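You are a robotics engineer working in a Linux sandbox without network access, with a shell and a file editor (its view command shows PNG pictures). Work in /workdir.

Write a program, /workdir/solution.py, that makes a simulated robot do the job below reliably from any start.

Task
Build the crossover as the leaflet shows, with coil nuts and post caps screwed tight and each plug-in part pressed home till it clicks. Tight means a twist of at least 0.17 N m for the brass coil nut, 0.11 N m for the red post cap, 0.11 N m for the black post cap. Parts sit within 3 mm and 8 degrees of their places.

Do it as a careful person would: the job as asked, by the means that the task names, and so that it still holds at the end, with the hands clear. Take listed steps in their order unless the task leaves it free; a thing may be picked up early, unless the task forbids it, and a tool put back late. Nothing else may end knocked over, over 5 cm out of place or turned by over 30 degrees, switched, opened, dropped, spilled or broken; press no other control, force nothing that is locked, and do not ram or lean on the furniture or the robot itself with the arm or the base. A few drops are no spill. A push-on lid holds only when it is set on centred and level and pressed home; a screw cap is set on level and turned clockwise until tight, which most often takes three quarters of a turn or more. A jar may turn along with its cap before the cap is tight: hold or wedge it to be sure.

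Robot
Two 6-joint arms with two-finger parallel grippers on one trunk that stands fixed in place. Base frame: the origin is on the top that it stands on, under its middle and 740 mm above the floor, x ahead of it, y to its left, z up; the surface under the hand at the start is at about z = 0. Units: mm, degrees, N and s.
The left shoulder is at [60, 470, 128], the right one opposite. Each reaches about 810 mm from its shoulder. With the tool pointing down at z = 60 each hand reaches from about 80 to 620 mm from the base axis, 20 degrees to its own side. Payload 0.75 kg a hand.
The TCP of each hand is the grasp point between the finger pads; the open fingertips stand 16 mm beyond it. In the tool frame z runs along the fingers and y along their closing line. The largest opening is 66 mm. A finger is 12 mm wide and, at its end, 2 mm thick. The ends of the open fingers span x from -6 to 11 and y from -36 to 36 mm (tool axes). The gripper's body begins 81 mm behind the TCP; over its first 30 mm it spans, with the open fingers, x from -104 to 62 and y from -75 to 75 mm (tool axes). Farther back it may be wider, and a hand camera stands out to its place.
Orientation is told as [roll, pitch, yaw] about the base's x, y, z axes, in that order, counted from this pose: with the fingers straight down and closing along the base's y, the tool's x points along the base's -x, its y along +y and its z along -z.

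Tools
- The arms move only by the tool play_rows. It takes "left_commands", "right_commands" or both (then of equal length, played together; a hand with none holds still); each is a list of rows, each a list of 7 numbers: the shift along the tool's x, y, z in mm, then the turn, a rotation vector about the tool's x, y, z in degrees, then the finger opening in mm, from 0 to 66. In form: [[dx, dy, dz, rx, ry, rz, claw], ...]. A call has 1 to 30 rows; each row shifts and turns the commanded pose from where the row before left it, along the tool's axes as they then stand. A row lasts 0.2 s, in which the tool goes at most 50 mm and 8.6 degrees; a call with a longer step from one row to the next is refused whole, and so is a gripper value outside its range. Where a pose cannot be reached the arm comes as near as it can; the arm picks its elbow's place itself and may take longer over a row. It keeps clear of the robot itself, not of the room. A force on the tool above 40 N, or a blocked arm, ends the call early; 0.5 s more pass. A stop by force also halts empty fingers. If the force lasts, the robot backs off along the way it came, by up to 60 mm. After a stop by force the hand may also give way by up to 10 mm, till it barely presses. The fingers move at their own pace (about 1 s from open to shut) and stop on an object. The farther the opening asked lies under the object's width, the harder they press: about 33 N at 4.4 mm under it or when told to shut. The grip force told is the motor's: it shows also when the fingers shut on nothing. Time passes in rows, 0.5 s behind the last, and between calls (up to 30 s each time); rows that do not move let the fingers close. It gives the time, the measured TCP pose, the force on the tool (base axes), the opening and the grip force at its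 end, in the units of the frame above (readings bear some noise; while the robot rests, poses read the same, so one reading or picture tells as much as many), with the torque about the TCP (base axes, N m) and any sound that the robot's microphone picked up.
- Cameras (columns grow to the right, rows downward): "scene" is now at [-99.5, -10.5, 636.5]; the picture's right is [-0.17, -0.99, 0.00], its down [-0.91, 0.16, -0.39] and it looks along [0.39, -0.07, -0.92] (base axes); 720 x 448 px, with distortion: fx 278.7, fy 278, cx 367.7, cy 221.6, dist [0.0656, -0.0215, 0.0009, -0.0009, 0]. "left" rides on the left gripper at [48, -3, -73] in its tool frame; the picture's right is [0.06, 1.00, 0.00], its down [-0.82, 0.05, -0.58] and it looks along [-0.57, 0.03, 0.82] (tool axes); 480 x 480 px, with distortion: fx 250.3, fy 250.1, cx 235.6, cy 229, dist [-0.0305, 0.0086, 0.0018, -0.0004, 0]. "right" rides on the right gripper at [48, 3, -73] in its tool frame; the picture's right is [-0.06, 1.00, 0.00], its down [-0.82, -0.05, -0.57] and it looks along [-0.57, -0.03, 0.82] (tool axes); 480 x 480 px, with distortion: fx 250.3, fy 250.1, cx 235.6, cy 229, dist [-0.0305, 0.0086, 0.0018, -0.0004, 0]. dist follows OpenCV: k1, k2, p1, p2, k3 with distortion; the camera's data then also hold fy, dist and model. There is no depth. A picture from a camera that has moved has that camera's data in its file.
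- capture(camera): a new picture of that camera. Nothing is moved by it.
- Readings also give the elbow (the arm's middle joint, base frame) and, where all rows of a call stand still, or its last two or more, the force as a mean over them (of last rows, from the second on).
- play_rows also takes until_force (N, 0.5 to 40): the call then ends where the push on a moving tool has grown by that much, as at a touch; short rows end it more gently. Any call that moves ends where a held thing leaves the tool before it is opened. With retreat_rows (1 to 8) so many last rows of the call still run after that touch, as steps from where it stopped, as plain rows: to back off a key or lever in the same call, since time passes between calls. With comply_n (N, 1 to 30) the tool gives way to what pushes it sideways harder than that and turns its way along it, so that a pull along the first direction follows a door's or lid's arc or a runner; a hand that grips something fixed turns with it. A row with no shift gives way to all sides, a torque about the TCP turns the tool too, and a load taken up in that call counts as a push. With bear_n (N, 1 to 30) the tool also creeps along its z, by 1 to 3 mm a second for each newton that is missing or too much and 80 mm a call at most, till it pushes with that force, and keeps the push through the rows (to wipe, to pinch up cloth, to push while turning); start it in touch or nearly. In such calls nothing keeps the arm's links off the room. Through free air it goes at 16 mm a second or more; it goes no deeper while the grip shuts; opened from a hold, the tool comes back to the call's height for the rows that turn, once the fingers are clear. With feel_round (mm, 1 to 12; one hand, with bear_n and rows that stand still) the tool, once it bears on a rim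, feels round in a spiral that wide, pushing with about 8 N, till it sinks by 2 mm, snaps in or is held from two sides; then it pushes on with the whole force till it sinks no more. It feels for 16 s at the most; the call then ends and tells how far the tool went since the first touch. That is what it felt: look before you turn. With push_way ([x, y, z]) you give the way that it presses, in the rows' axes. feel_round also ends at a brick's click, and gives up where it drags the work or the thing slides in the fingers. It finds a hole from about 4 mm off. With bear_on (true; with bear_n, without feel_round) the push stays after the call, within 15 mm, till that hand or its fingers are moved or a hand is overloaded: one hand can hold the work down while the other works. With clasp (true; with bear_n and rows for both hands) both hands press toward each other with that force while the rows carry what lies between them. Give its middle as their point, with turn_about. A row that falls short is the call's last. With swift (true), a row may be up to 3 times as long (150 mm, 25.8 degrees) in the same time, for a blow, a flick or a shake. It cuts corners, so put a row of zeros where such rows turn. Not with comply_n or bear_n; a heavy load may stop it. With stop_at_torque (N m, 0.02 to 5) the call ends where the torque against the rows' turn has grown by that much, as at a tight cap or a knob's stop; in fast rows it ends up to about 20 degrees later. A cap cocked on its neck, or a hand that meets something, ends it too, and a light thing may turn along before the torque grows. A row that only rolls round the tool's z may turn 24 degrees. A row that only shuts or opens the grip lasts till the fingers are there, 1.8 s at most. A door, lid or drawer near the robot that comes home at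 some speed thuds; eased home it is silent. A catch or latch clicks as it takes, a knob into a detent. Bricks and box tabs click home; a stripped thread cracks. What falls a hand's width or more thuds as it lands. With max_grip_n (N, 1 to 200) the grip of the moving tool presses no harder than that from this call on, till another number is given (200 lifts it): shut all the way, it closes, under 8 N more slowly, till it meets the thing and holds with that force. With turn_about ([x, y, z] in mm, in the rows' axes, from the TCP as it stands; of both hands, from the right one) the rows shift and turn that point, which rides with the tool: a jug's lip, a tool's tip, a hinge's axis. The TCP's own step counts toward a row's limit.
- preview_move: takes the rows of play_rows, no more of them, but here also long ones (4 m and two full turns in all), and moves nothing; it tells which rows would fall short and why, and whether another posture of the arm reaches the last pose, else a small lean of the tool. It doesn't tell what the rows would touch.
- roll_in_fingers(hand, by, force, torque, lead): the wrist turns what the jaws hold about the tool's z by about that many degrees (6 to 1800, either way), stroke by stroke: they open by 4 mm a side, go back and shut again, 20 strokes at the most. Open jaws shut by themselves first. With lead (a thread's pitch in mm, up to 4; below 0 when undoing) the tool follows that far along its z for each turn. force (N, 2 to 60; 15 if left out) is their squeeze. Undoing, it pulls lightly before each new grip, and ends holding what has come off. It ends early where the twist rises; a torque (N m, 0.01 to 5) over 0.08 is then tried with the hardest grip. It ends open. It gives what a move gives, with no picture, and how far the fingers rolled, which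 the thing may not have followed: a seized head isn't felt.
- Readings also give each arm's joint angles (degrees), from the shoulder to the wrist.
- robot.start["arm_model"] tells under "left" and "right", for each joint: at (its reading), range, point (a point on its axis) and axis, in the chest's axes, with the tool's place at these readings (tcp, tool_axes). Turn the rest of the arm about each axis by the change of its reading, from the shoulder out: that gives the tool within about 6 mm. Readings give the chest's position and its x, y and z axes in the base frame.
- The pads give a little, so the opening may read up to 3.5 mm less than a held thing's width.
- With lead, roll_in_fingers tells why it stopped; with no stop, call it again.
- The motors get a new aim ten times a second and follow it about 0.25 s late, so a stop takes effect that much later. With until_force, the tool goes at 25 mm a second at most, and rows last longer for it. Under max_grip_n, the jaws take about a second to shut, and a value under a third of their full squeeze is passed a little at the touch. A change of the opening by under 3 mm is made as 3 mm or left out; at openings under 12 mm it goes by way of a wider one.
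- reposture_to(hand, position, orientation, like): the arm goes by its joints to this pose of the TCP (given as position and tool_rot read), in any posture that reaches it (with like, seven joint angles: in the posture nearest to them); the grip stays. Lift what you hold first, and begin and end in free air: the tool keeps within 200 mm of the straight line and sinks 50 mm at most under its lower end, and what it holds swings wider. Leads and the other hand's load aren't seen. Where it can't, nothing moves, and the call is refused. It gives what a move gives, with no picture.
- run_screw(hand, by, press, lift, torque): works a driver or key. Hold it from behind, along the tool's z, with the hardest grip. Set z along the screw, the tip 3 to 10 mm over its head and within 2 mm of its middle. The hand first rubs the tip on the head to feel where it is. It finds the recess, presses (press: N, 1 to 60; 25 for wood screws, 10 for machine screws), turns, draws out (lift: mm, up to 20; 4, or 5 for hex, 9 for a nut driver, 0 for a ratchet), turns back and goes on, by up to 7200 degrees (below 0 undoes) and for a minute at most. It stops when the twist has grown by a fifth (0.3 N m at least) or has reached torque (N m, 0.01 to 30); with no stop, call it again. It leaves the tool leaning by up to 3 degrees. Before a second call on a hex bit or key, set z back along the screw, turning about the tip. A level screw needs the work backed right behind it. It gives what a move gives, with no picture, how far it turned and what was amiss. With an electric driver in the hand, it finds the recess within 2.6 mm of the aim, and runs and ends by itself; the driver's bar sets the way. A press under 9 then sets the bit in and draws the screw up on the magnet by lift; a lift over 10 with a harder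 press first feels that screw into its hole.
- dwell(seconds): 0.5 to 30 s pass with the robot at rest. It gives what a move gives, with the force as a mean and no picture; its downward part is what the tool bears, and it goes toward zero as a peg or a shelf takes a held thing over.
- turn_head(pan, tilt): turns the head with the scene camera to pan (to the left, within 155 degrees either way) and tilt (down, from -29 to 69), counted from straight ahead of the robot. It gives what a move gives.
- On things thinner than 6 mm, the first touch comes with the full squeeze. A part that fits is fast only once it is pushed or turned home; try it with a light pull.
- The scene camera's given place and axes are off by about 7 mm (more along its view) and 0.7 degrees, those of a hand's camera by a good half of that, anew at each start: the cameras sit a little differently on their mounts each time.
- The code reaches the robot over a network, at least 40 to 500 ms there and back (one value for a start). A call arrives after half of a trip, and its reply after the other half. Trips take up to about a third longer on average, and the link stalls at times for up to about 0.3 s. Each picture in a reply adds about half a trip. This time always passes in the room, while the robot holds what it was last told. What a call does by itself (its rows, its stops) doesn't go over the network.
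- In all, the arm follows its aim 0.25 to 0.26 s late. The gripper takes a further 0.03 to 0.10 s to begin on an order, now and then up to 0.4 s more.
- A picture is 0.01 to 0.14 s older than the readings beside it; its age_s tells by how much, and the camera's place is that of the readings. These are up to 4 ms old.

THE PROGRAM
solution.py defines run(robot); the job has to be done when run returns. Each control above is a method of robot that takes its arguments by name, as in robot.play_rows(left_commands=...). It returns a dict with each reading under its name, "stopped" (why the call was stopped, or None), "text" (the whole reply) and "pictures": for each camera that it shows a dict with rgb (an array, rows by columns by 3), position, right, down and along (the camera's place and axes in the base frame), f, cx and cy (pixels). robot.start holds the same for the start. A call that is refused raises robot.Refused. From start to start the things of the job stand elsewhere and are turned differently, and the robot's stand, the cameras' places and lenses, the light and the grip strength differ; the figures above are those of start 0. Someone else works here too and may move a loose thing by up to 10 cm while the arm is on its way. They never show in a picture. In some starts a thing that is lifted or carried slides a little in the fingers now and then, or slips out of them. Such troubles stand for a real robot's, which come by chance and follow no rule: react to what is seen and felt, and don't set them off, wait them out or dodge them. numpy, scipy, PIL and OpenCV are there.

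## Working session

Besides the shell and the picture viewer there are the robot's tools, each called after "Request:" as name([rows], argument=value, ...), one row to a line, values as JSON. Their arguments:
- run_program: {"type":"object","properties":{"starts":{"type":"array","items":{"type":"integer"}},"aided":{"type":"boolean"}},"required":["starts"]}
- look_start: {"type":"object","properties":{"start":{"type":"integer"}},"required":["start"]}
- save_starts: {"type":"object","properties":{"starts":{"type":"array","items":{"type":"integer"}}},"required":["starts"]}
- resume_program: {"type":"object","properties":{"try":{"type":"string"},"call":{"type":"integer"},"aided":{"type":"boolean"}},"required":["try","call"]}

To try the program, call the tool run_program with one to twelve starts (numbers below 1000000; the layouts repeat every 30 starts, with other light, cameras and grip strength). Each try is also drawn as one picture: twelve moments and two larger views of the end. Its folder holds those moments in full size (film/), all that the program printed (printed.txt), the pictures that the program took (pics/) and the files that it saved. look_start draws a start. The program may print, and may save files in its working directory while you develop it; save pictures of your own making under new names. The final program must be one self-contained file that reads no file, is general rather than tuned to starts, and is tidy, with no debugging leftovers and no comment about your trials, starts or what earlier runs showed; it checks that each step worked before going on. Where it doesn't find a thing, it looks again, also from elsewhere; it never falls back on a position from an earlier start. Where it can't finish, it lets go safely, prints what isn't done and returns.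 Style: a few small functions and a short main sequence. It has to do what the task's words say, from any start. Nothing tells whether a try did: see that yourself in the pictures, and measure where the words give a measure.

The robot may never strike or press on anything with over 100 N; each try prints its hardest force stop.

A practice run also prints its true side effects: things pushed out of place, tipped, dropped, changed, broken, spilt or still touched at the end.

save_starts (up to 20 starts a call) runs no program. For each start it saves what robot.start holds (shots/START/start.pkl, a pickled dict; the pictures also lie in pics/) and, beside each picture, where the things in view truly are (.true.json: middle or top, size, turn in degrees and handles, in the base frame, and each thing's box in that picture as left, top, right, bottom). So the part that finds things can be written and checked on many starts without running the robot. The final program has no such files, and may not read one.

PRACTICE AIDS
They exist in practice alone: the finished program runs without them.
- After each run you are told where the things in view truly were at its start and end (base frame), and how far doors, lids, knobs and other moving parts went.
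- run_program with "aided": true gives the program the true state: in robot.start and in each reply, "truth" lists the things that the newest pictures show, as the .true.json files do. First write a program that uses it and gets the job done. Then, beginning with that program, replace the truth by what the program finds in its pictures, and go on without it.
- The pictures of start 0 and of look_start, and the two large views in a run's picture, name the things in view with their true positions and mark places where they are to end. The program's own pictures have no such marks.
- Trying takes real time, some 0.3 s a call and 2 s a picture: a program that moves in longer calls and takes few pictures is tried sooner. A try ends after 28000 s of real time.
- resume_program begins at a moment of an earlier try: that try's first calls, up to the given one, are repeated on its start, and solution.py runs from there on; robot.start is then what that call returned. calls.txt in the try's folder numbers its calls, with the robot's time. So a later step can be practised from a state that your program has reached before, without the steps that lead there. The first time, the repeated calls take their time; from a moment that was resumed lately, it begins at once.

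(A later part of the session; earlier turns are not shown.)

```bash
cd /workdir; ls -R runs/004_start0 | head -80; cat runs/004_start0/calls.txt; head -c 2500 runs/004_start0/printed.txt; python3 -c "
import pickle,glob
log=pickle.load(open(glob.glob('runs/004_start0/**/log.pkl',recursive=True)[0],'rb'))
print(log[8]['text']); print(log[8].keys()); print(log[1].keys()); print(log[1]['pictures']['right'].keys()); print(log[1].get('truth')); print(log[2].get('truth'))
"
```

```text
runs/004_start0:
calls.txt
film
film.png
log.pkl
pics
printed.txt
solution.py

runs/004_start0/film:
00_0s.png
01_6s.png
02_6s.png
03_12s.png
04_12s.png
05_19s.png
06_19s.png
07_27s.png
08_27s.png
09_32s.png
10_32s.png
11_32s.png

runs/004_start0/pics:
000_left.json
000_left.png
000_right.json
000_right.png
000_scene.json
000_scene.png
002_right.json
002_right.png
004_left.json
004_left.png
007_left.json
007_left.png
009_left.json
009_left.png
011_left.json
011_left.png
014_left.json
014_left.png
016_left.json
016_left.png
018_left.json
018_left.png
021_left.json
021_left.png
023_left.json
023_left.png
025_left.json
025_left.png
028_left.json
028_left.png
030_right.json
030_right.png
032_right.json
032_right.png
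1 2.2 s play_rows
2 2.5 s capture
3 4.3 s play_rows
4 4.5 s capture
5 6.3 s play_rows
6 6.6 s capture
7 8.4 s play_rows
8 8.7 s capture
9 10.6 s play_rows
10 10.8 s capture
11 11.9 s play_rows
12 12.1 s capture
13 14.0 s play_rows
14 14.2 s capture
15 16.4 s play_rows
16 16.6 s capture
17 18.9 s play_rows
18 19.1 s capture
19 21.8 s play_rows
20 22.0 s capture
21 23.6 s play_rows
22 23.9 s capture
23 26.9 s play_rows
24 27.1 s capture
25 29.4 s play_rows
26 29.6 s capture
27 31.7 s play_rows
28 31.9 s capture
GO right [ 330. -250.  240.] [0, 0, 0] -> [331.0, -250.0, 235.0] [-0.2, 0.8, -0.2] [3.7, 3.4, 2.2] None 2.2 [] 1.76
clock: 2.2
left_position: [326.0, 138.1, 243.1]
left_tool_rot: [0.4, 0.4, -0.1]
left_contact_force: [0.9, -1.4, 1.7]
left_mean force: [1.4, -1.81, 1.28]
left_moment: [0.08, 0.03, -0.04]
left_finger_gap: 66.0
left_grip_force: 0.1
left_joint angles: [51.3, 13.8, 0.0, 69.0, 0.1, 97.8, 51.2]
left_elbow: [141.0, 369.3, 404.9]
right_position: [331.0, -250.0, 235.0]
right_tool_rot: [-0.2, 0.8, -0.2]
right_contact_force: [3.7, 3.4, 2.2]
right_mean force: [2.85, 2.35, 1.66]
right_moment: [-0.04, 0.09, -0.01]
right_finger_gap: 66.0
right_grip_force: 0.1
right_joint angles: [38.8, -1.5, 0.0, 90.5, 0.4, 91.8, 39.0]
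right_elbow: [100.1, -438.1, 429.0]
right joints allow a turn about the tool's z of: [130.0, -210.0]
chest position: [-0.2, 0.0, 128.1]
chest axes: [[1.0, 0.0, 0.0], [0.0, 1.0, 0.0], [0.0, 0.0, 1.0]]
head pan, tilt: [-9.8, 67.0]
CAP ['right'] None 1.04
taken
['Refused', 'start']
GO left [400. 120. 260.] [0, -20, 0] -> [398.1, 122.7, 263.6] [-0.2, -19.7, 0.2] [-3.1, 4.1, -2.1] None 4.3 [] 1.23
CAP ['left'] None 0.92
GO left [460. 140. 220.] [0, -20, 0] -> [457.5, 140.5, 224.7] [-0.5, -20.0, 0.1] [-1.1, 0.8, -1.0] None 6.3 [] 1.41
CAP ['left'] None 1.27
GO left [460. 140. 130.] [0, -10, 0] -> [459.6, 139.1, 137.9] [-0.5, -10.4, 0.2] [0.3, -0.4, 2.3] None 8.4 [] 1.22
CAP ['left'] None 0.88
GO left [460.  10. 130.] [0, -10, 0] -> [459.6, 29.4, 132.4] [-0.3, -10.2, 0.1] [-1.8, 2.0, -1.1] None 10.6 [] 1.26
CAP ['left'] None 0.83
GO left [ 460. -100.  130.] [0, -10, 0] -> [459.2, 28.3, 132.0] [-0.3, -10.2, 0.0] [-1.1, 1.6, -0.1] None 11.9 [] 0.66
CAP ['left'] None 1.1
GO left [ 440. -120.   70.] [0, -10, 0] -> [438.3, 9.5, 54.9] [1.4, -9.0, -0.2] [4.1, -6.2, 0.0] None 14.0 [] 1.16
CAP ['left'] None 0.76
GO left [440.  10.  70.] [0, -10, 0] -> [437.4, 137.5, 58.3] [1.1, -8.9, 0.0] [4.0, -3.9, -0.9] None 16.4 [] 1.35
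CAP ['left'] None 0.85
GO left [440. 140.  70.] [0, -10, 0] -> [437.9, 267.2, 59.4] [0.4, -8.7, 0.1] [2.8, -2.5, -0.5] None 18.9 [] 1.57
CAP ['left'] None 1.39
GO left [300.  25. 150.] [0, 20, 0] -> [298.8, 155.1, 151.1] [-0.6, 19.7, -0.4] [-2.3, 3.4, -1.9] None 21.8 [] 1.97
CAP ['left'] None 1.04
GO left [260.  25. 120.] [0, 30, 0] -> [259.7, 155.0, 123.7] [-0.6, 29.1, -0.1] [0.6, 0.1, 2.1] None 23.6 [] 1.04
CAP ['left'] None 0.83
GO left [260. 285. 120.] [0, 30, 0] -> [260.2, 411.5, 116.6] [-0.8, 30.3, -0.5] [3.4, -0.8, -0.1] None 26.9 [clock: 10.6
left_position: [459.6, 29.4, 132.4]
left_tool_rot: [-0.3, -10.2, 0.1]
left_contact_force: [-1.8, 2.0, -1.1]
left_moment: [-0.09, -0.03, 0.0]
left_finger_gap: 66.0
left_grip_force: 0.0
left_joint angles: [50.4, 57.7, 0.0, 14.7, -7.8, 100.8, 48.5]
left_elbow: [242.0, 250.0, 238.1]
left hand out of reach, approached as far as the arm can: row 5 (row 5: the arm is stretched; short by 19.0 mm and 0.0 degrees)
right_position: [330.6, -250.7, 235.2]
right_tool_rot: [-0.1, 0.7, -0.2]
right_contact_force: [1.9, 1.5, 1.4]
right_moment: [-0.06, 0.04, 0.0]
right_finger_gap: 66.0
right_grip_force: 0.1
right_joint angles: [38.8, -1.7, 0.0, 90.7, 0.4, 91.7, 39.0]
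right_elbow: [98.9, -438.1, 430.1]
left joints allow a turn about the tool's z of: [220.0, -120.0]
chest position: [-0.2, 0.0, 128.1]
chest axes: [[1.0, 0.0, 0.0], [0.0, 1.0, 0.0], [0.0, 0.0, 1.0]]
head pan, tilt: [-9.8, 67.0]
dict_keys(['stopped', 'text', 'clock', 'left_position', 'left_tool_rot', 'left_contact_force', 'left_moment', 'left_finger_gap', 'left_grip_force', 'left_joint angles', 'left_elbow', 'left hand out of reach, approached as far as the arm can', 'right_position', 'right_tool_rot', 'right_contact_force', 'right_moment', 'right_finger_gap', 'right_grip_force', 'right_joint angles', 'right_elbow', "left joints allow a turn about the tool's z of", 'chest position', 'chest axes', 'head pan, tilt', 'truth', 'pictures'])
dict_keys(['stopped', 'text', 'taken', 'truth', 'pictures'])
dict_keys(['position', 'right', 'down', 'along', 'f', 'cx', 'cy', 'fy', 'dist', 'model', 'age_s', 'rgb'])
[{'name': 'large coil', 'centre': [359.0, 322.0, 18.0], 'size': [54.0, 54.0, 26.0], 'yaw': -93.0, 'tilt': 0, 'foot_top_z': [5.0, 31.0]}, {'name': 'small coil', 'centre': [355.0, 234.0, 15.0], 'size': [40.0, 40.0, 20.0], 'yaw': -93.0, 'tilt': 0, 'foot_top_z': [5.0, 25.0]}, {'name': 'brass coil nut', 'centre': [287.0, 323.0, 12.0], 'size': [25.0, 24.0, 13.0], 'yaw': -93.0, 'tilt': 0, 'foot_top_z': [5.0, 18.0]}, {'name': 'brass coil nut', 'centre': [283.0, 243.0, 12.0], 'size': [25.0, 24.0, 13.0], 'yaw': -93.0, 'tilt': 0, 'foot_top_z': [5.0, 18.0]}, {'name': 'blue plug-in capacitor', 'centre': [338.0, -288.0, 37.0], 'size': [34.0, 21.0, 59.0], 'yaw': -86.0, 'tilt': 0, 'foot_top_z': [7.0, 66.0]}, {'name': 'red capacitor', 'centre': [215.0, -296.0, 32.0], 'size': [34.0, 16.0, 50.0], 'yaw': -86.0, 'tilt': 0, 'foot_top_z': [7.0, 57.0]}, {'name': 'yellow capacitor', 'centre': [276.0, -292.0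, 27.0], 'size': [34.0, 17.0, 40.0], 'yaw': -86.0, 'tilt': 0, 'foot_top_z': [7.0, 47.0]}, {'name': 'white resistor', 'centre': [333.0, -208.0, 25.0], 'size': [34.0, 16.0, 35.0], 'yaw': -86.0, 'tilt': 0, 'foot_top_z': [7.0, 42.0]}, {'name': 'green resistor', 'centre': [209.0, -216.0, 24.0], 'size': [34.0, 16.0, 35.0], 'yaw': -86.0, 'tilt': 0, 'foot_top_z': [7.0, 42.0]}, {'name': 'orange fuse', 'centre': [271.0, -212.0, 27.0], 'size': [34.0, 16.0, 39.0], 'yaw': -86.0, 'tilt': 0, 'foot_top_z': [7.0, 46.0]}, {'name': 'red post cap', 'centre': [223.0, 246.0, 15.0], 'size': [22.0, 21.0, 20.0], 'yaw': -93.0, 'tilt': 0, 'foot_top_z': [5.0, 25.0]}, {'name': 'black post cap', 'centre': [227.0, 326.0, 15.0], 'size': [22.0, 21.0, 20.0], 'yaw': -93.0, 'tilt': 0, 'foot_top_z': [5.0, 25.0]}, {'name': 'grey parts tray', 'centre': [274.0, -252.0, 10.0], 'size': [190.0, 220.0, 19.0], 'yaw': -86.0, 'tilt': 0, 'foot_top_z': [0.0, 19.0]}, {'name': 'crossover board', 'centre': [290.0, 25.0, 29.0], 'size': [260.0, 170.0, 57.0], 'yaw': -90.0, 'tilt': 0, 'foot_top_z': [0.0, 57.0]}, {'name': 'blue parts tray', 'centre': [297.0, 283.0, 7.0], 'size': [190.0, 220.0, 13.0], 'yaw': -93.0, 'tilt': 0, 'foot_top_z': [0.0, 13.0]}, {'name': 'crossover leaflet', 'centre': [554.0, 11.0, 133.0], 'size': [420.0, 193.0, 265.0], 'yaw': -89.0, 'tilt': 0, 'foot_top_z': [0.0, 265.0]}]
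[{'name': 'large coil', 'centre': [359.0, 322.0, 18.0], 'size': [54.0, 54.0, 26.0], 'yaw': -93.0, 'tilt': 0, 'foot_top_z': [5.0, 31.0]}, {'name': 'small coil', 'centre': [355.0, 234.0, 15.0], 'size': [40.0, 40.0, 20.0], 'yaw': -93.0, 'tilt': 0, 'foot_top_z': [5.0, 25.0]}, {'name': 'brass coil nut', 'centre': [287.0, 323.0, 12.0], 'size': [25.0, 24.0, 13.0], 'yaw': -93.0, 'tilt': 0, 'foot_top_z': [5.0, 18.0]}, {'name': 'brass coil nut', 'centre': [283.0, 243.0, 12.0], 'size': [25.0, 24.0, 13.0], 'yaw': -93.0, 'tilt': 0, 'foot_top_z': [5.0, 18.0]}, {'name': 'blue plug-in capacitor', 'centre': [338.0, -288.0, 37.0], 'size': [34.0, 21.0, 59.0], 'yaw': -86.0, 'tilt': 0, 'foot_top_z': [7.0, 66.0]}, {'name': 'red capacitor', 'centre': [215.0, -296.0, 32.0], 'size': [34.0, 16.0, 50.0], 'yaw': -86.0, 'tilt': 0, 'foot_top_z': [7.0, 57.0]}, {'name': 'yellow capacitor', 'centre': [276.0, -292.0, 27.0], 'size': [34.0, 17.0, 40.0], 'yaw': -86.0, 'tilt': 0, 'foot_top_z': [7.0, 47.0]}, {'name': 'white resistor', 'centre': [333.0, -208.0, 25.0], 'size': [34.0, 16.0, 35.0], 'yaw': -86.0, 'tilt': 0, 'foot_top_z': [7.0, 42.0]}, {'name': 'green resistor', 'centre': [209.0, -216.0, 24.0], 'size': [34.0, 16.0, 35.0], 'yaw': -86.0, 'tilt': 0, 'foot_top_z': [7.0, 42.0]}, {'name': 'orange fuse', 'centre': [271.0, -212.0, 27.0], 'size': [34.0, 16.0, 39.0], 'yaw': -86.0, 'tilt': 0, 'foot_top_z': [7.0, 46.0]}, {'name': 'red post cap', 'centre': [223.0, 246.0, 15.0], 'size': [22.0, 21.0, 20.0], 'yaw': -93.0, 'tilt': 0, 'foot_top_z': [5.0, 25.0]}, {'name': 'black post cap', 'centre': [227.0, 326.0, 15.0], 'size': [22.0, 21.0, 20.0], 'yaw': -93.0, 'tilt': 0, 'foot_top_z': [5.0, 25.0]}, {'name': 'grey parts tray', 'centre': [274.0, -252.0, 10.0], 'size': [190.0, 220.0, 19.0], 'yaw': -86.0, 'tilt': 0, 'foot_top_z':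 [0.0, 19.0]}, {'name': 'crossover leaflet', 'centre': [554.0, 11.0, 133.0], 'size': [420.0, 193.0, 265.0], 'yaw': -89.0, 'tilt': 0, 'foot_top_z': [0.0, 265.0]}, {'name': 'crossover board', 'centre': [290.0, 25.0, 29.0], 'size': [260.0, 170.0, 57.0], 'yaw': -90.0, 'tilt': 0, 'foot_top_z': [0.0, 57.0]}, {'name': 'blue parts tray', 'centre': [297.0, 283.0, 7.0], 'size': [190.0, 220.0, 13.0], 'yaw': -93.0, 'tilt': 0, 'foot_top_z': [0.0, 13.0]}]
```

View /workdir/runs/004_start0/film.png

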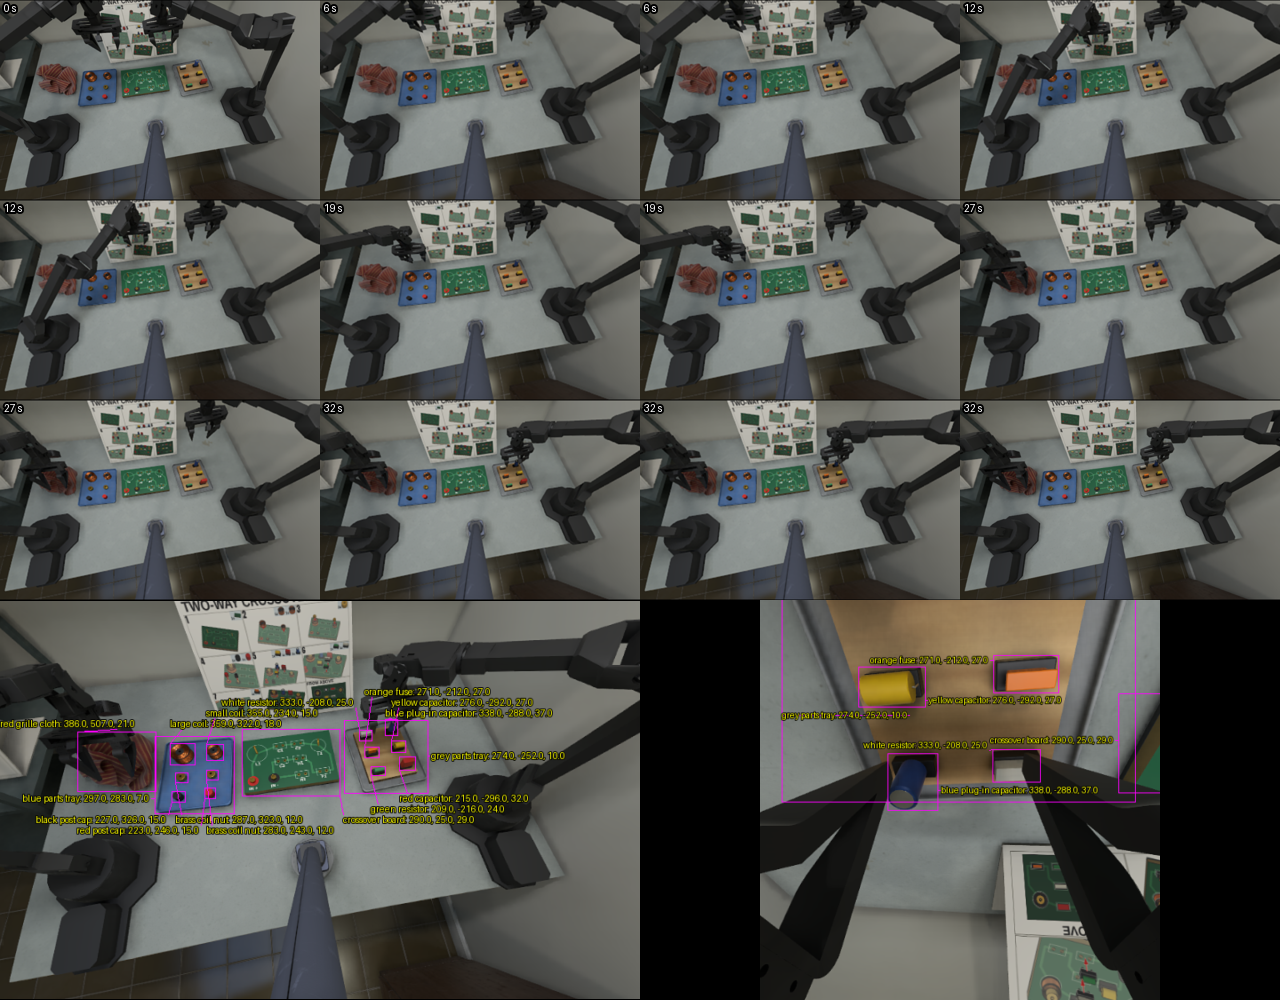

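```bash
cd /workdir; cat > dev/mont.py <<'EOF'
import sys
from PIL import Image, ImageDraw
def mont(files,out,cols=3,scale=1.0,rot=True,crop=None):
    ims=[]
    for f in files:
        im=Image.open(f).convert('RGB')
        if rot and im.size==(480,480): im=im.rotate(180)
        if crop: im=im.crop(crop)
        im=im.resize((int(im.width*scale),int(im.height*scale)),Image.BICUBIC)
        ImageDraw.Draw(im).text((3,3),f.split('/')[-1],fill=(255,255,0)); ims.append(im)
    w=max(i.width for i in ims);h=max(i.height for i in ims)
    W=Image.new('RGB',(w*min(cols,len(ims)),h*((len(ims)+cols-1)//cols)))
    for i,im in enumerate(ims): W.paste(im,(i%cols*w,i//cols*h))
    W.save(out)
if __name__=='__main__':
    mont(sys.argv[4:],sys.argv[1],int(sys.argv[2]),float(sys.argv[3]))
EOF
P=runs/004_start0/pics; python3 dev/mont.py pics/a.png 2 2 $P/007_left.png $P/011_left.png $P/016_left.png $P/018_left.png;  python3 dev/mont.py pics/b.png 2 2 $P/023_left.png $P/025_left.png $P/030_right.png $P/032_right.png
```

```text
(no output)
```

View /workdir/pics/a.png

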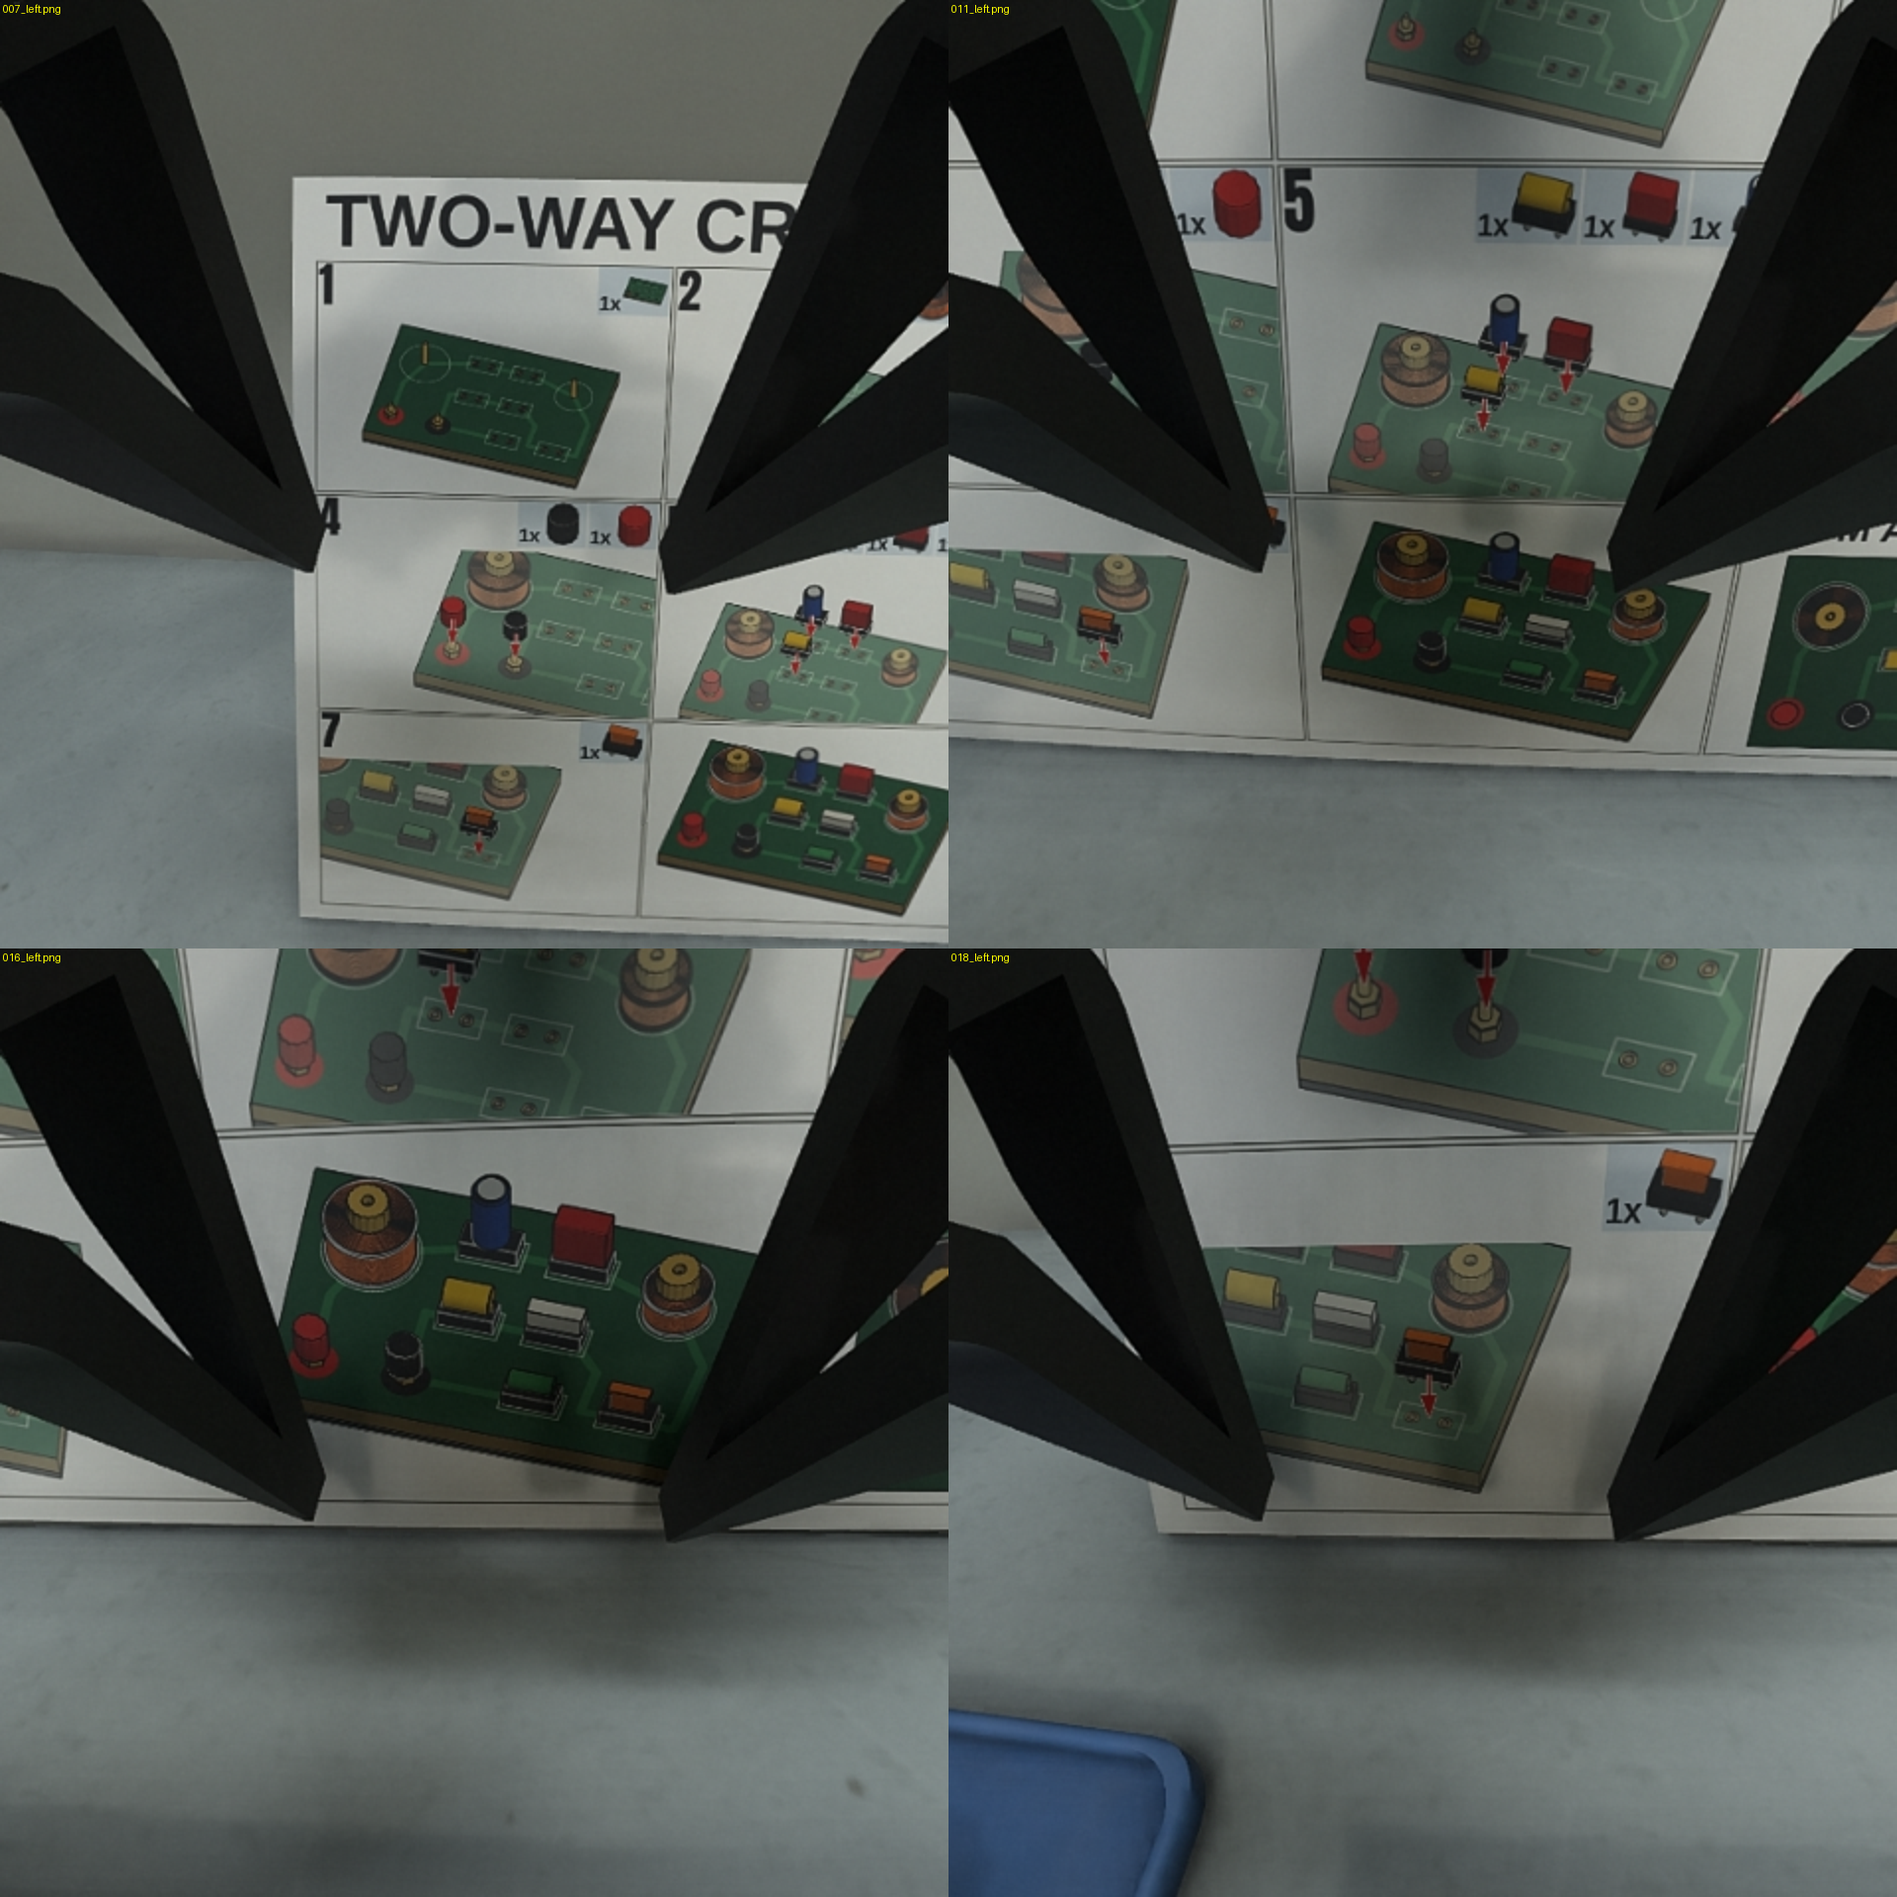

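View /workdir/pics/b.png

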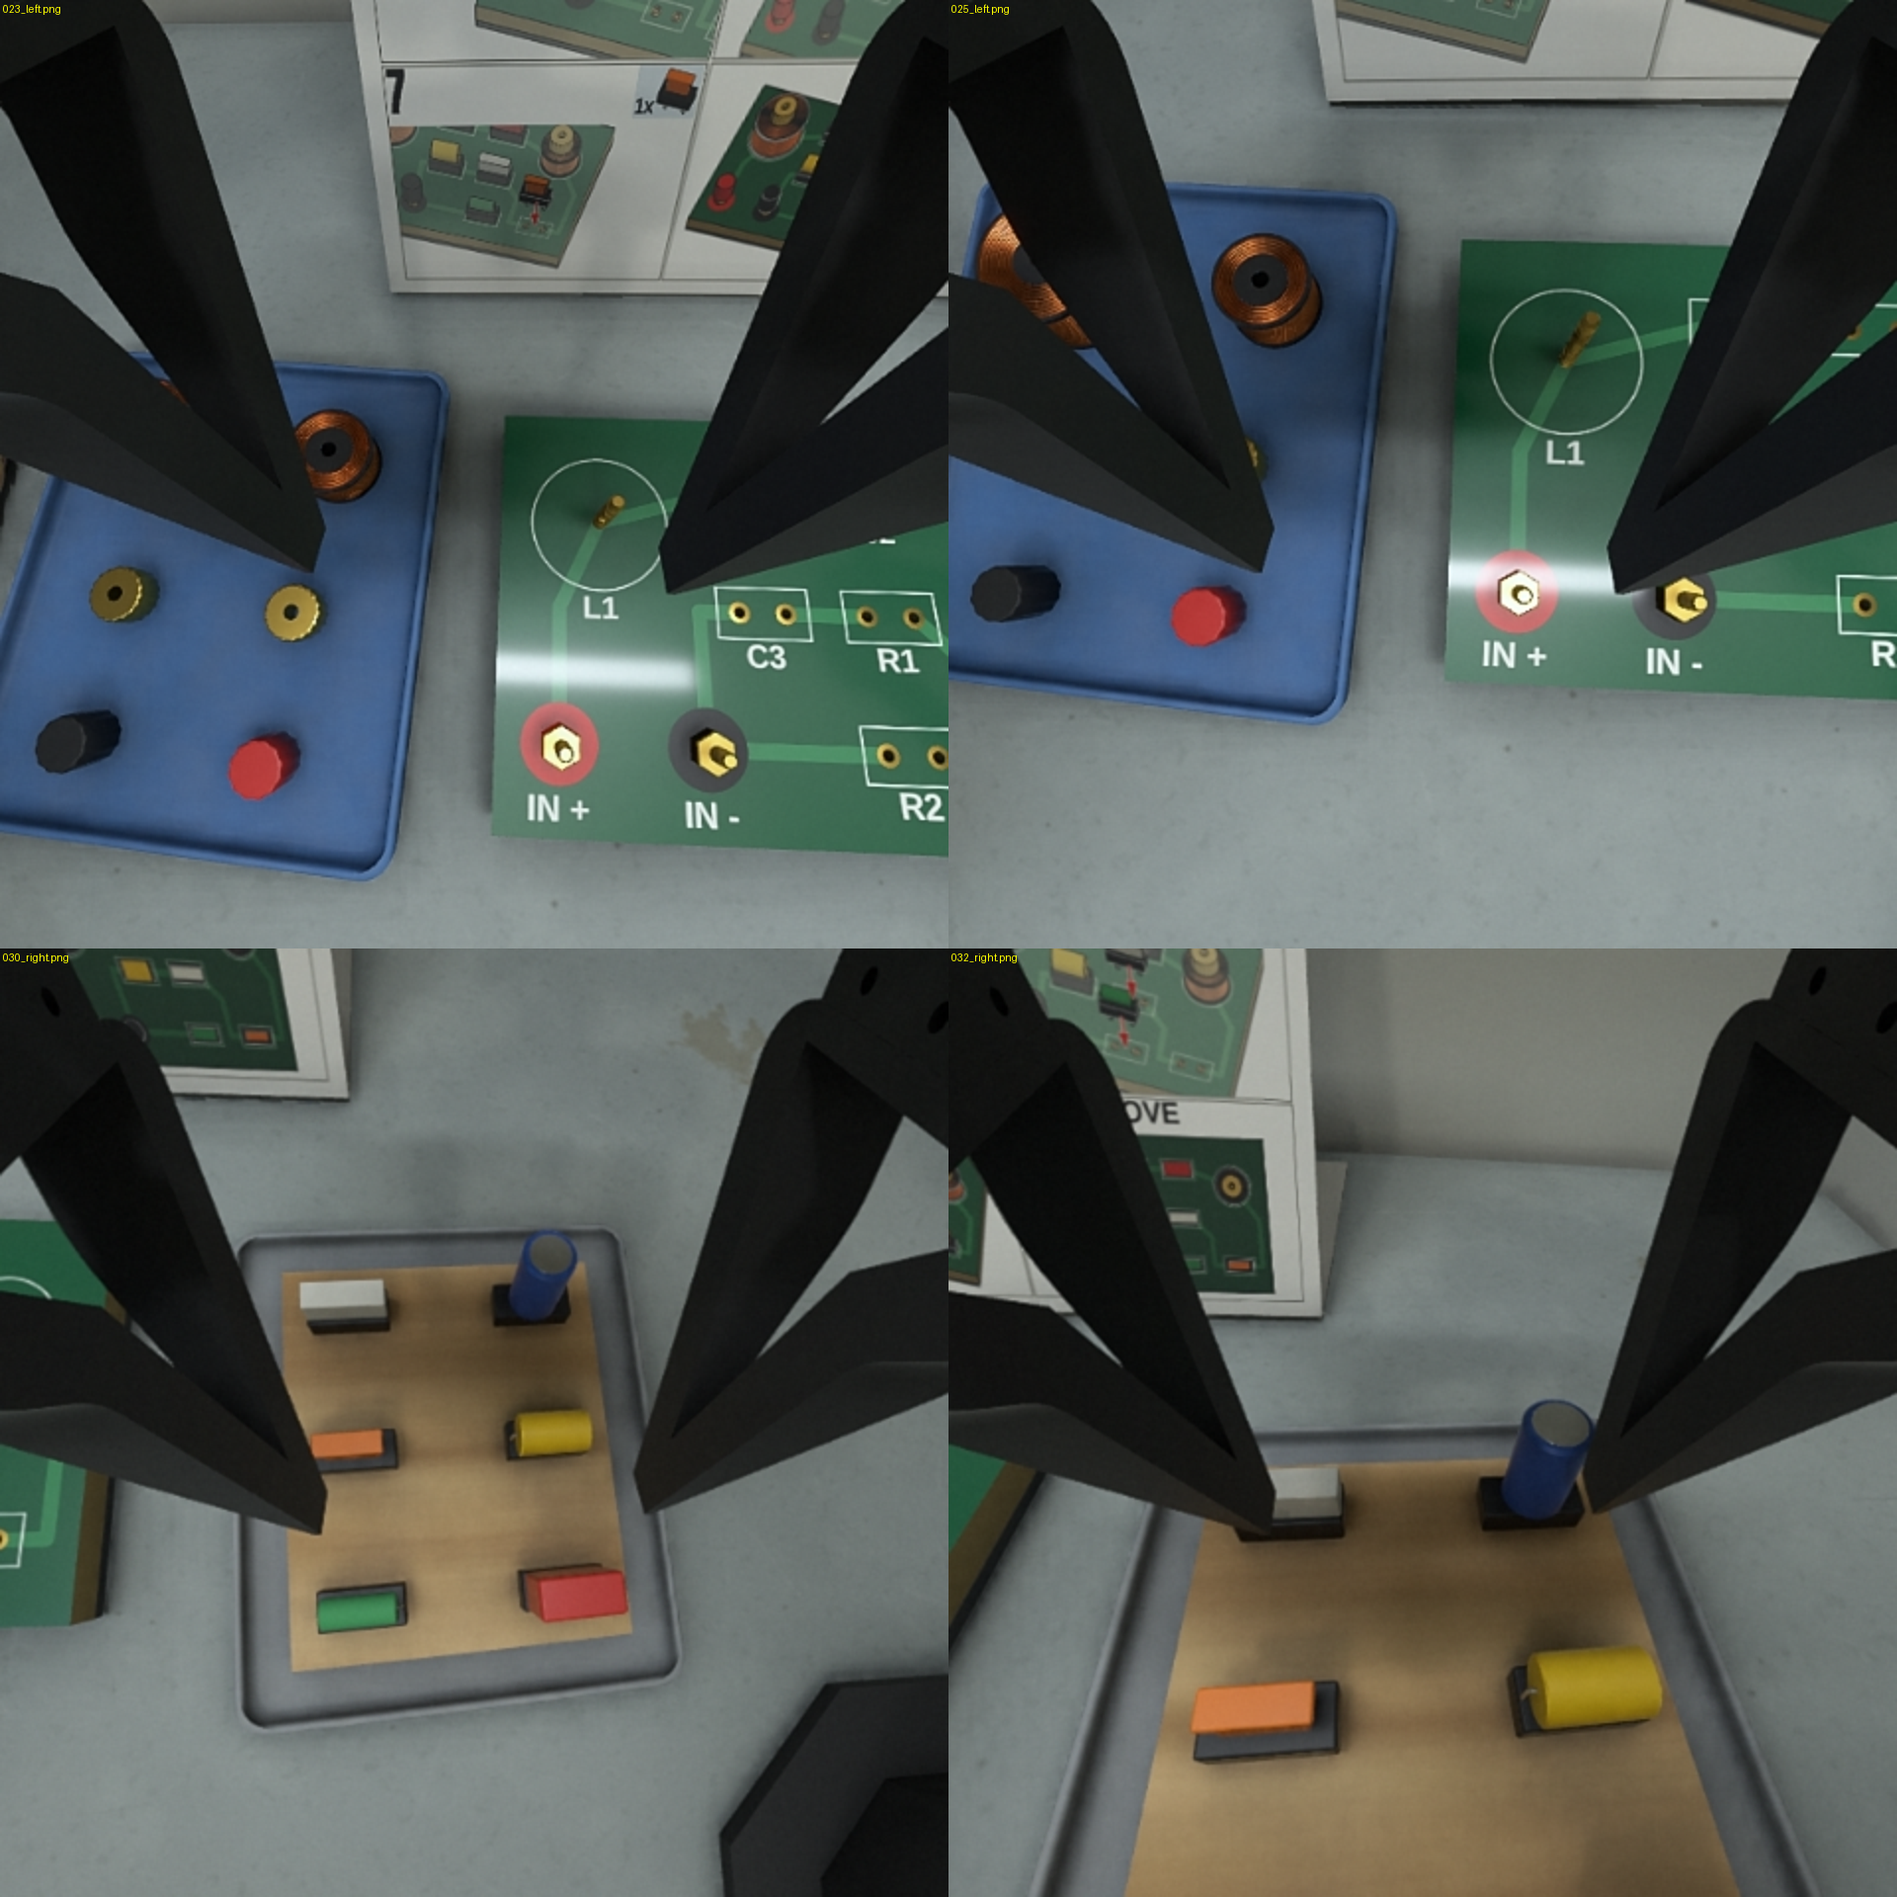

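```bash
cd /workdir; cat > dev/xlib.py <<'EOF'
import numpy as np, time, pickle
from scipy.spatial.transform import Rotation as Rot
DOWN=np.diag([-1.,1,-1])
SH={'left':np.array([60,470,128.]),'right':np.array([60,-470,128.])}
def rpy(a): return Rot.from_euler('xyz',a,degrees=True).as_matrix()@DOWN
def reach(h,p,R): return np.linalg.norm(np.array(p)-200*R[:,2]-SH[h])
class X:
    def __init__(s,robot):
        s.r=robot; s.st=dict(robot.start); s.log=[]; s.claw={'left':66,'right':66}
        s.cmd={h:(np.array(s.st[h+'_position']),rpy(s.st[h+'_tool_rot'])) for h in('left','right')}
    def rows(s,h,p,R1,claw,step=35,n=None):
        p0,R0=s.cmd[h]; p=np.array(p,float)
        rv=Rot.from_matrix(R0.T@R1).as_rotvec()
        n=n or int(max(1,np.ceil(np.linalg.norm(p-p0)/step),np.ceil(np.degrees(np.linalg.norm(rv))/8)))
        rows=[];R=R0
        for i in range(n):
            rows.append([float(x) for x in [*(R.T@(p-p0)/n),*np.degrees(rv/n),claw]]); R=R@Rot.from_rotvec(rv/n).as_matrix()
        s.cmd[h]=(p,R1)
        return rows
    def go(s,h,p,a,claw=None,step=35,hold=1,n=None,**kw):
        if claw is not None: s.claw[h]=claw
        R1=rpy(a) if np.ndim(a)==1 else a
        assert reach(h,p,R1)<603,(h,p,a)
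        rows=s.rows(h,p,R1,s.claw[h],step,n)+[[0]*6+[s.claw[h]]]*hold
        r=s.r.play_rows(**{h+'_commands':rows},**kw); s.st=r
        s.log.append(dict(kind='go',h=h,cmd=s.cmd[h],r=r))
        return r
    def cap(s,h,tag=''):
        r=s.r.capture(camera=h); s.log.append(dict(kind='cap',h=h,tag=tag,cmd=s.cmd.get(h),st=s.st,pic=r['pictures'][h],truth=r.get('truth'))); return r
    def save(s): pickle.dump(s.log,open('log.pkl','wb'))
EOF
cat > dev/e2.py <<'EOF'
def run(robot):
    import os; print(os.getcwd(), os.path.exists('/workdir/dev/xlib.py'))
    x=X(robot)
    B=np.array([t for t in robot.start['truth'] if t['name']=='crossover board'][0]['centre'])*[1,1,0]
    print(robot.preview_move(left_commands=[[10,0,0,0,0,0,66]])['text'])
    print(robot.preview_move(left_commands=[[0,-400,0,0,0,0,66]])['text'])
    rng=np.random.default_rng(1)
    for h,o,sg in(('left','right',1),('right','left',-1)):
        x.go(o,[300,-sg*330,220],[0,0,0])
        for c in (66,50,35,22,14,0,66):
            x.go(h,B+[70,sg*150,150],[0,0,0],claw=c,hold=5); x.cap(h,'claw')
        k=0
        while k<22:
            yaw=rng.choice([0,0,-sg*45,-sg*90]); pit=rng.choice([0,0,15,-15]); rol=rng.choice([0,0,10,-10])
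            z=rng.choice([100,110,130,170])
            R=rpy([rol,pit,yaw]); 
            p=B+[rng.uniform(-30,30),rng.uniform(-60,60),z]-R[:,0]*[1,1,0]*rng.uniform(30,70)
            if reach(h,p,R)>598: continue
            k+=1
            x.go(h,p,R,hold=2); x.cap(h,'board')
    x.save()
EOF
cat dev/xlib.py dev/e2.py > solution.py
```

```text
(no output)
```

Request:
run_program(starts=[0,3,5], aided=true)

```text
start 0: the program ran to its end; ended at 163 s after 120 calls; force stops 0; side effects: none; picture: runs/005_start0/film.png
truly, at the start (base frame, mm): large coil middle [359.0, 322.0, 18.0], turned -93.0 degrees; small coil middle [355.0, 234.0, 15.0], turned -93.0 degrees; brass coil nut middle [287.0, 323.0, 12.0], turned -93.0 degrees; brass coil nut middle [283.0, 243.0, 12.0], turned -93.0 degrees; blue plug-in capacitor middle [338.0, -288.0, 37.0], turned -86.0 degrees; red capacitor middle [215.0, -296.0, 32.0], turned -86.0 degrees; yellow capacitor middle [276.0, -292.0, 27.0], turned -86.0 degrees; white resistor middle [333.0, -208.0, 25.0], turned -86.0 degrees; green resistor middle [209.0, -216.0, 24.0], turned -86.0 degrees; orange fuse middle [271.0, -212.0, 27.0], turned -86.0 degrees; red post cap middle [223.0, 246.0, 15.0], turned -93.0 degrees; black post cap middle [227.0, 326.0, 15.0], turned -93.0 degrees; crossover board middle [290.0, 25.0, 29.0], turned -90.0 degrees; crossover leaflet middle [554.0, 11.0, 133.0], turned -89.0 degrees; grey parts tray middle [274.0, -252.0, 10.0], turned -86.0 degrees; blue parts tray middle [297.0, 283.0, 7.0], turned -93.0 degrees
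truly, at the end (base frame, mm): large coil middle [359.0, 322.0, 18.0], turned -93.0 degrees; small coil middle [355.0, 234.0, 15.0], turned -93.0 degrees; brass coil nut middle [287.0, 323.0, 12.0], turned -93.0 degrees; brass coil nut middle [283.0, 243.0, 12.0], turned -93.0 degrees; blue plug-in capacitor middle [338.0, -288.0, 37.0], turned -86.0 degrees; red capacitor middle [215.0, -296.0, 32.0], turned -86.0 degrees; yellow capacitor middle [276.0, -292.0, 27.0], turned -86.0 degrees; white resistor middle [333.0, -208.0, 25.0], turned -86.0 degrees; green resistor middle [209.0, -216.0, 24.0], turned -86.0 degrees; orange fuse middle [271.0, -212.0, 27.0], turned -86.0 degrees; red post cap middle [223.0, 246.0, 15.0], turned -93.0 degrees; black post cap middle [227.0, 326.0, 15.0], turned -93.0 degrees; crossover board middle [290.0, 25.0, 29.0], turned -90.0 degrees; crossover leaflet middle [554.0, 11.0, 133.0], turned -89.0 degrees; blue parts tray middle [297.0, 283.0, 7.0], turned -93.0 degrees; grey parts tray middle [274.0, -252.0, 10.0], turned -86.0 degrees
/workdir/runs/005_start0 True
every row is in reach
left hand would fall short: row 1 (row 1: the arm is stretched; short by 289.0 mm and 0.0 degrees; no clear posture reaches the last pose from here)

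start 3: the program ran to its end; ended at 130 s after 120 calls; force stops 0; side effects: none; picture: runs/005_start3/film.png
truly, at the start (base frame, mm): large coil middle [324.0, 270.0, 18.0], turned -96.0 degrees; small coil middle [316.0, 183.0, 15.0], turned -96.0 degrees; brass coil nut middle [253.0, 275.0, 12.0], turned -96.0 degrees; brass coil nut middle [245.0, 196.0, 12.0], turned -96.0 degrees; blue plug-in capacitor middle [302.0, -316.0, 37.0], turned -87.0 degrees; red capacitor middle [178.0, -322.0, 32.0], turned -87.0 degrees; yellow capacitor middle [240.0, -319.0, 27.0], turned -87.0 degrees; white resistor middle [298.0, -236.0, 25.0], turned -87.0 degrees; green resistor middle [174.0, -242.0, 24.0], turned -87.0 degrees; orange fuse middle [236.0, -239.0, 27.0], turned -87.0 degrees; red post cap middle [185.0, 202.0, 15.0], turned -96.0 degrees; black post cap middle [193.0, 281.0, 15.0], turned -96.0 degrees; crossover board middle [240.0, -25.0, 29.0], turned -90.0 degrees; blue parts tray middle [261.0, 234.0, 7.0], turned -96.0 degrees; crossover leaflet middle [509.0, -77.0, 133.0], turned -91.0 degrees; grey parts tray middle [238.0, -279.0, 10.0], turned -87.0 degrees
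truly, at the end (base frame, mm): large coil middle [324.0, 270.0, 18.0], turned -96.0 degrees; small coil middle [316.0, 183.0, 15.0], turned -96.0 degrees; brass coil nut middle [253.0, 275.0, 12.0], turned -96.0 degrees; brass coil nut middle [245.0, 196.0, 12.0], turned -96.0 degrees; blue plug-in capacitor middle [302.0, -316.0, 37.0], turned -87.0 degrees; red capacitor middle [178.0, -322.0, 32.0], turned -87.0 degrees; yellow capacitor middle [240.0, -319.0, 27.0], turned -87.0 degrees; white resistor middle [298.0, -236.0, 25.0], turned -87.0 degrees; green resistor middle [174.0, -242.0, 24.0], turned -87.0 degrees; orange fuse middle [236.0, -239.0, 27.0], turned -87.0 degrees; red post cap middle [185.0, 202.0, 15.0], turned -96.0 degrees; black post cap middle [193.0, 281.0, 15.0], turned -96.0 degrees; crossover board middle [240.0, -25.0, 29.0], turned -90.0 degrees; red grille cloth middle [336.0, 457.0, 21.0], its own corners [[353.0, 546.0, 1.0], [417.0, 449.0, 1.0], [237.0, 403.0, 1.0], [268.0, 451.0, 37.0]], 23% lying open; blue parts tray middle [261.0, 234.0, 7.0], turned -96.0 degrees; grey parts tray middle [238.0, -279.0, 10.0], turned -87.0 degrees
/workdir/runs/005_start3 True
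every row is in reach
left hand would fall short: row 1 (row 1: the arm is stretched; short by 323.0 mm and 0.0 degrees; no clear posture reaches the last pose from here)

start 5: the program ran to its end; ended at 135 s after 120 calls; force stops 0; side effects: none; picture: runs/005_start5/film.png
truly, at the start (base frame, mm): large coil middle [409.0, 330.0, 18.0], turned -92.0 degrees; small coil middle [406.0, 242.0, 15.0], turned -92.0 degrees; brass coil nut middle [337.0, 331.0, 12.0], turned -92.0 degrees; brass coil nut middle [334.0, 251.0, 12.0], turned -92.0 degrees; blue plug-in capacitor middle [396.0, -282.0, 37.0], turned -85.0 degrees; red capacitor middle [273.0, -292.0, 32.0], turned -85.0 degrees; yellow capacitor middle [334.0, -287.0, 27.0], turned -85.0 degrees; white resistor middle [390.0, -202.0, 25.0], turned -85.0 degrees; green resistor middle [266.0, -212.0, 24.0], turned -85.0 degrees; orange fuse middle [328.0, -207.0, 27.0], turned -85.0 degrees; red post cap middle [274.0, 253.0, 15.0], turned -92.0 degrees; black post cap middle [277.0, 333.0, 15.0], turned -92.0 degrees; grey parts tray middle [331.0, -247.0, 10.0], turned -85.0 degrees; blue parts tray middle [348.0, 290.0, 7.0], turned -92.0 degrees; crossover board middle [340.0, 25.0, 29.0], turned -90.0 degrees; crossover leaflet middle [595.0, 43.0, 133.0], turned -94.0 degrees
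truly, at the end (base frame, mm): large coil middle [409.0, 330.0, 18.0], turned -92.0 degrees; small coil middle [406.0, 242.0, 15.0], turned -92.0 degrees; brass coil nut middle [337.0, 331.0, 12.0], turned -92.0 degrees; brass coil nut middle [334.0, 251.0, 12.0], turned -92.0 degrees; blue plug-in capacitor middle [396.0, -282.0, 37.0], turned -85.0 degrees; red capacitor middle [273.0, -292.0, 32.0], turned -85.0 degrees; white resistor middle [390.0, -202.0, 25.0], turned -85.0 degrees; green resistor middle [266.0, -212.0, 24.0], turned -85.0 degrees; red post cap middle [274.0, 253.0, 15.0], turned -92.0 degrees; black post cap middle [277.0, 333.0, 15.0], turned -92.0 degrees; crossover board middle [340.0, 25.0, 29.0], turned -90.0 degrees; crossover leaflet middle [595.0, 43.0, 133.0], turned -94.0 degrees; blue parts tray middle [348.0, 290.0, 7.0], turned -92.0 degrees; grey parts tray middle [331.0, -247.0, 10.0], turned -85.0 degrees; red grille cloth middle [436.0, 507.0, 21.0], its own corners [[453.0, 596.0, 1.0], [517.0, 500.0, 1.0], [337.0, 453.0, 1.0], [367.0, 501.0, 37.0]], 23% lying open
/workdir/runs/005_start5 True
every row is in reach
left hand would fall short: row 1 (row 1: the arm is stretched; short by 254.0 mm and 0.0 degrees; no clear posture reaches the last pose from here)
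```

```bash
cd /workdir; ls runs
```

```text
002_start1
004_start0
005_start0
005_start3
005_start5
```

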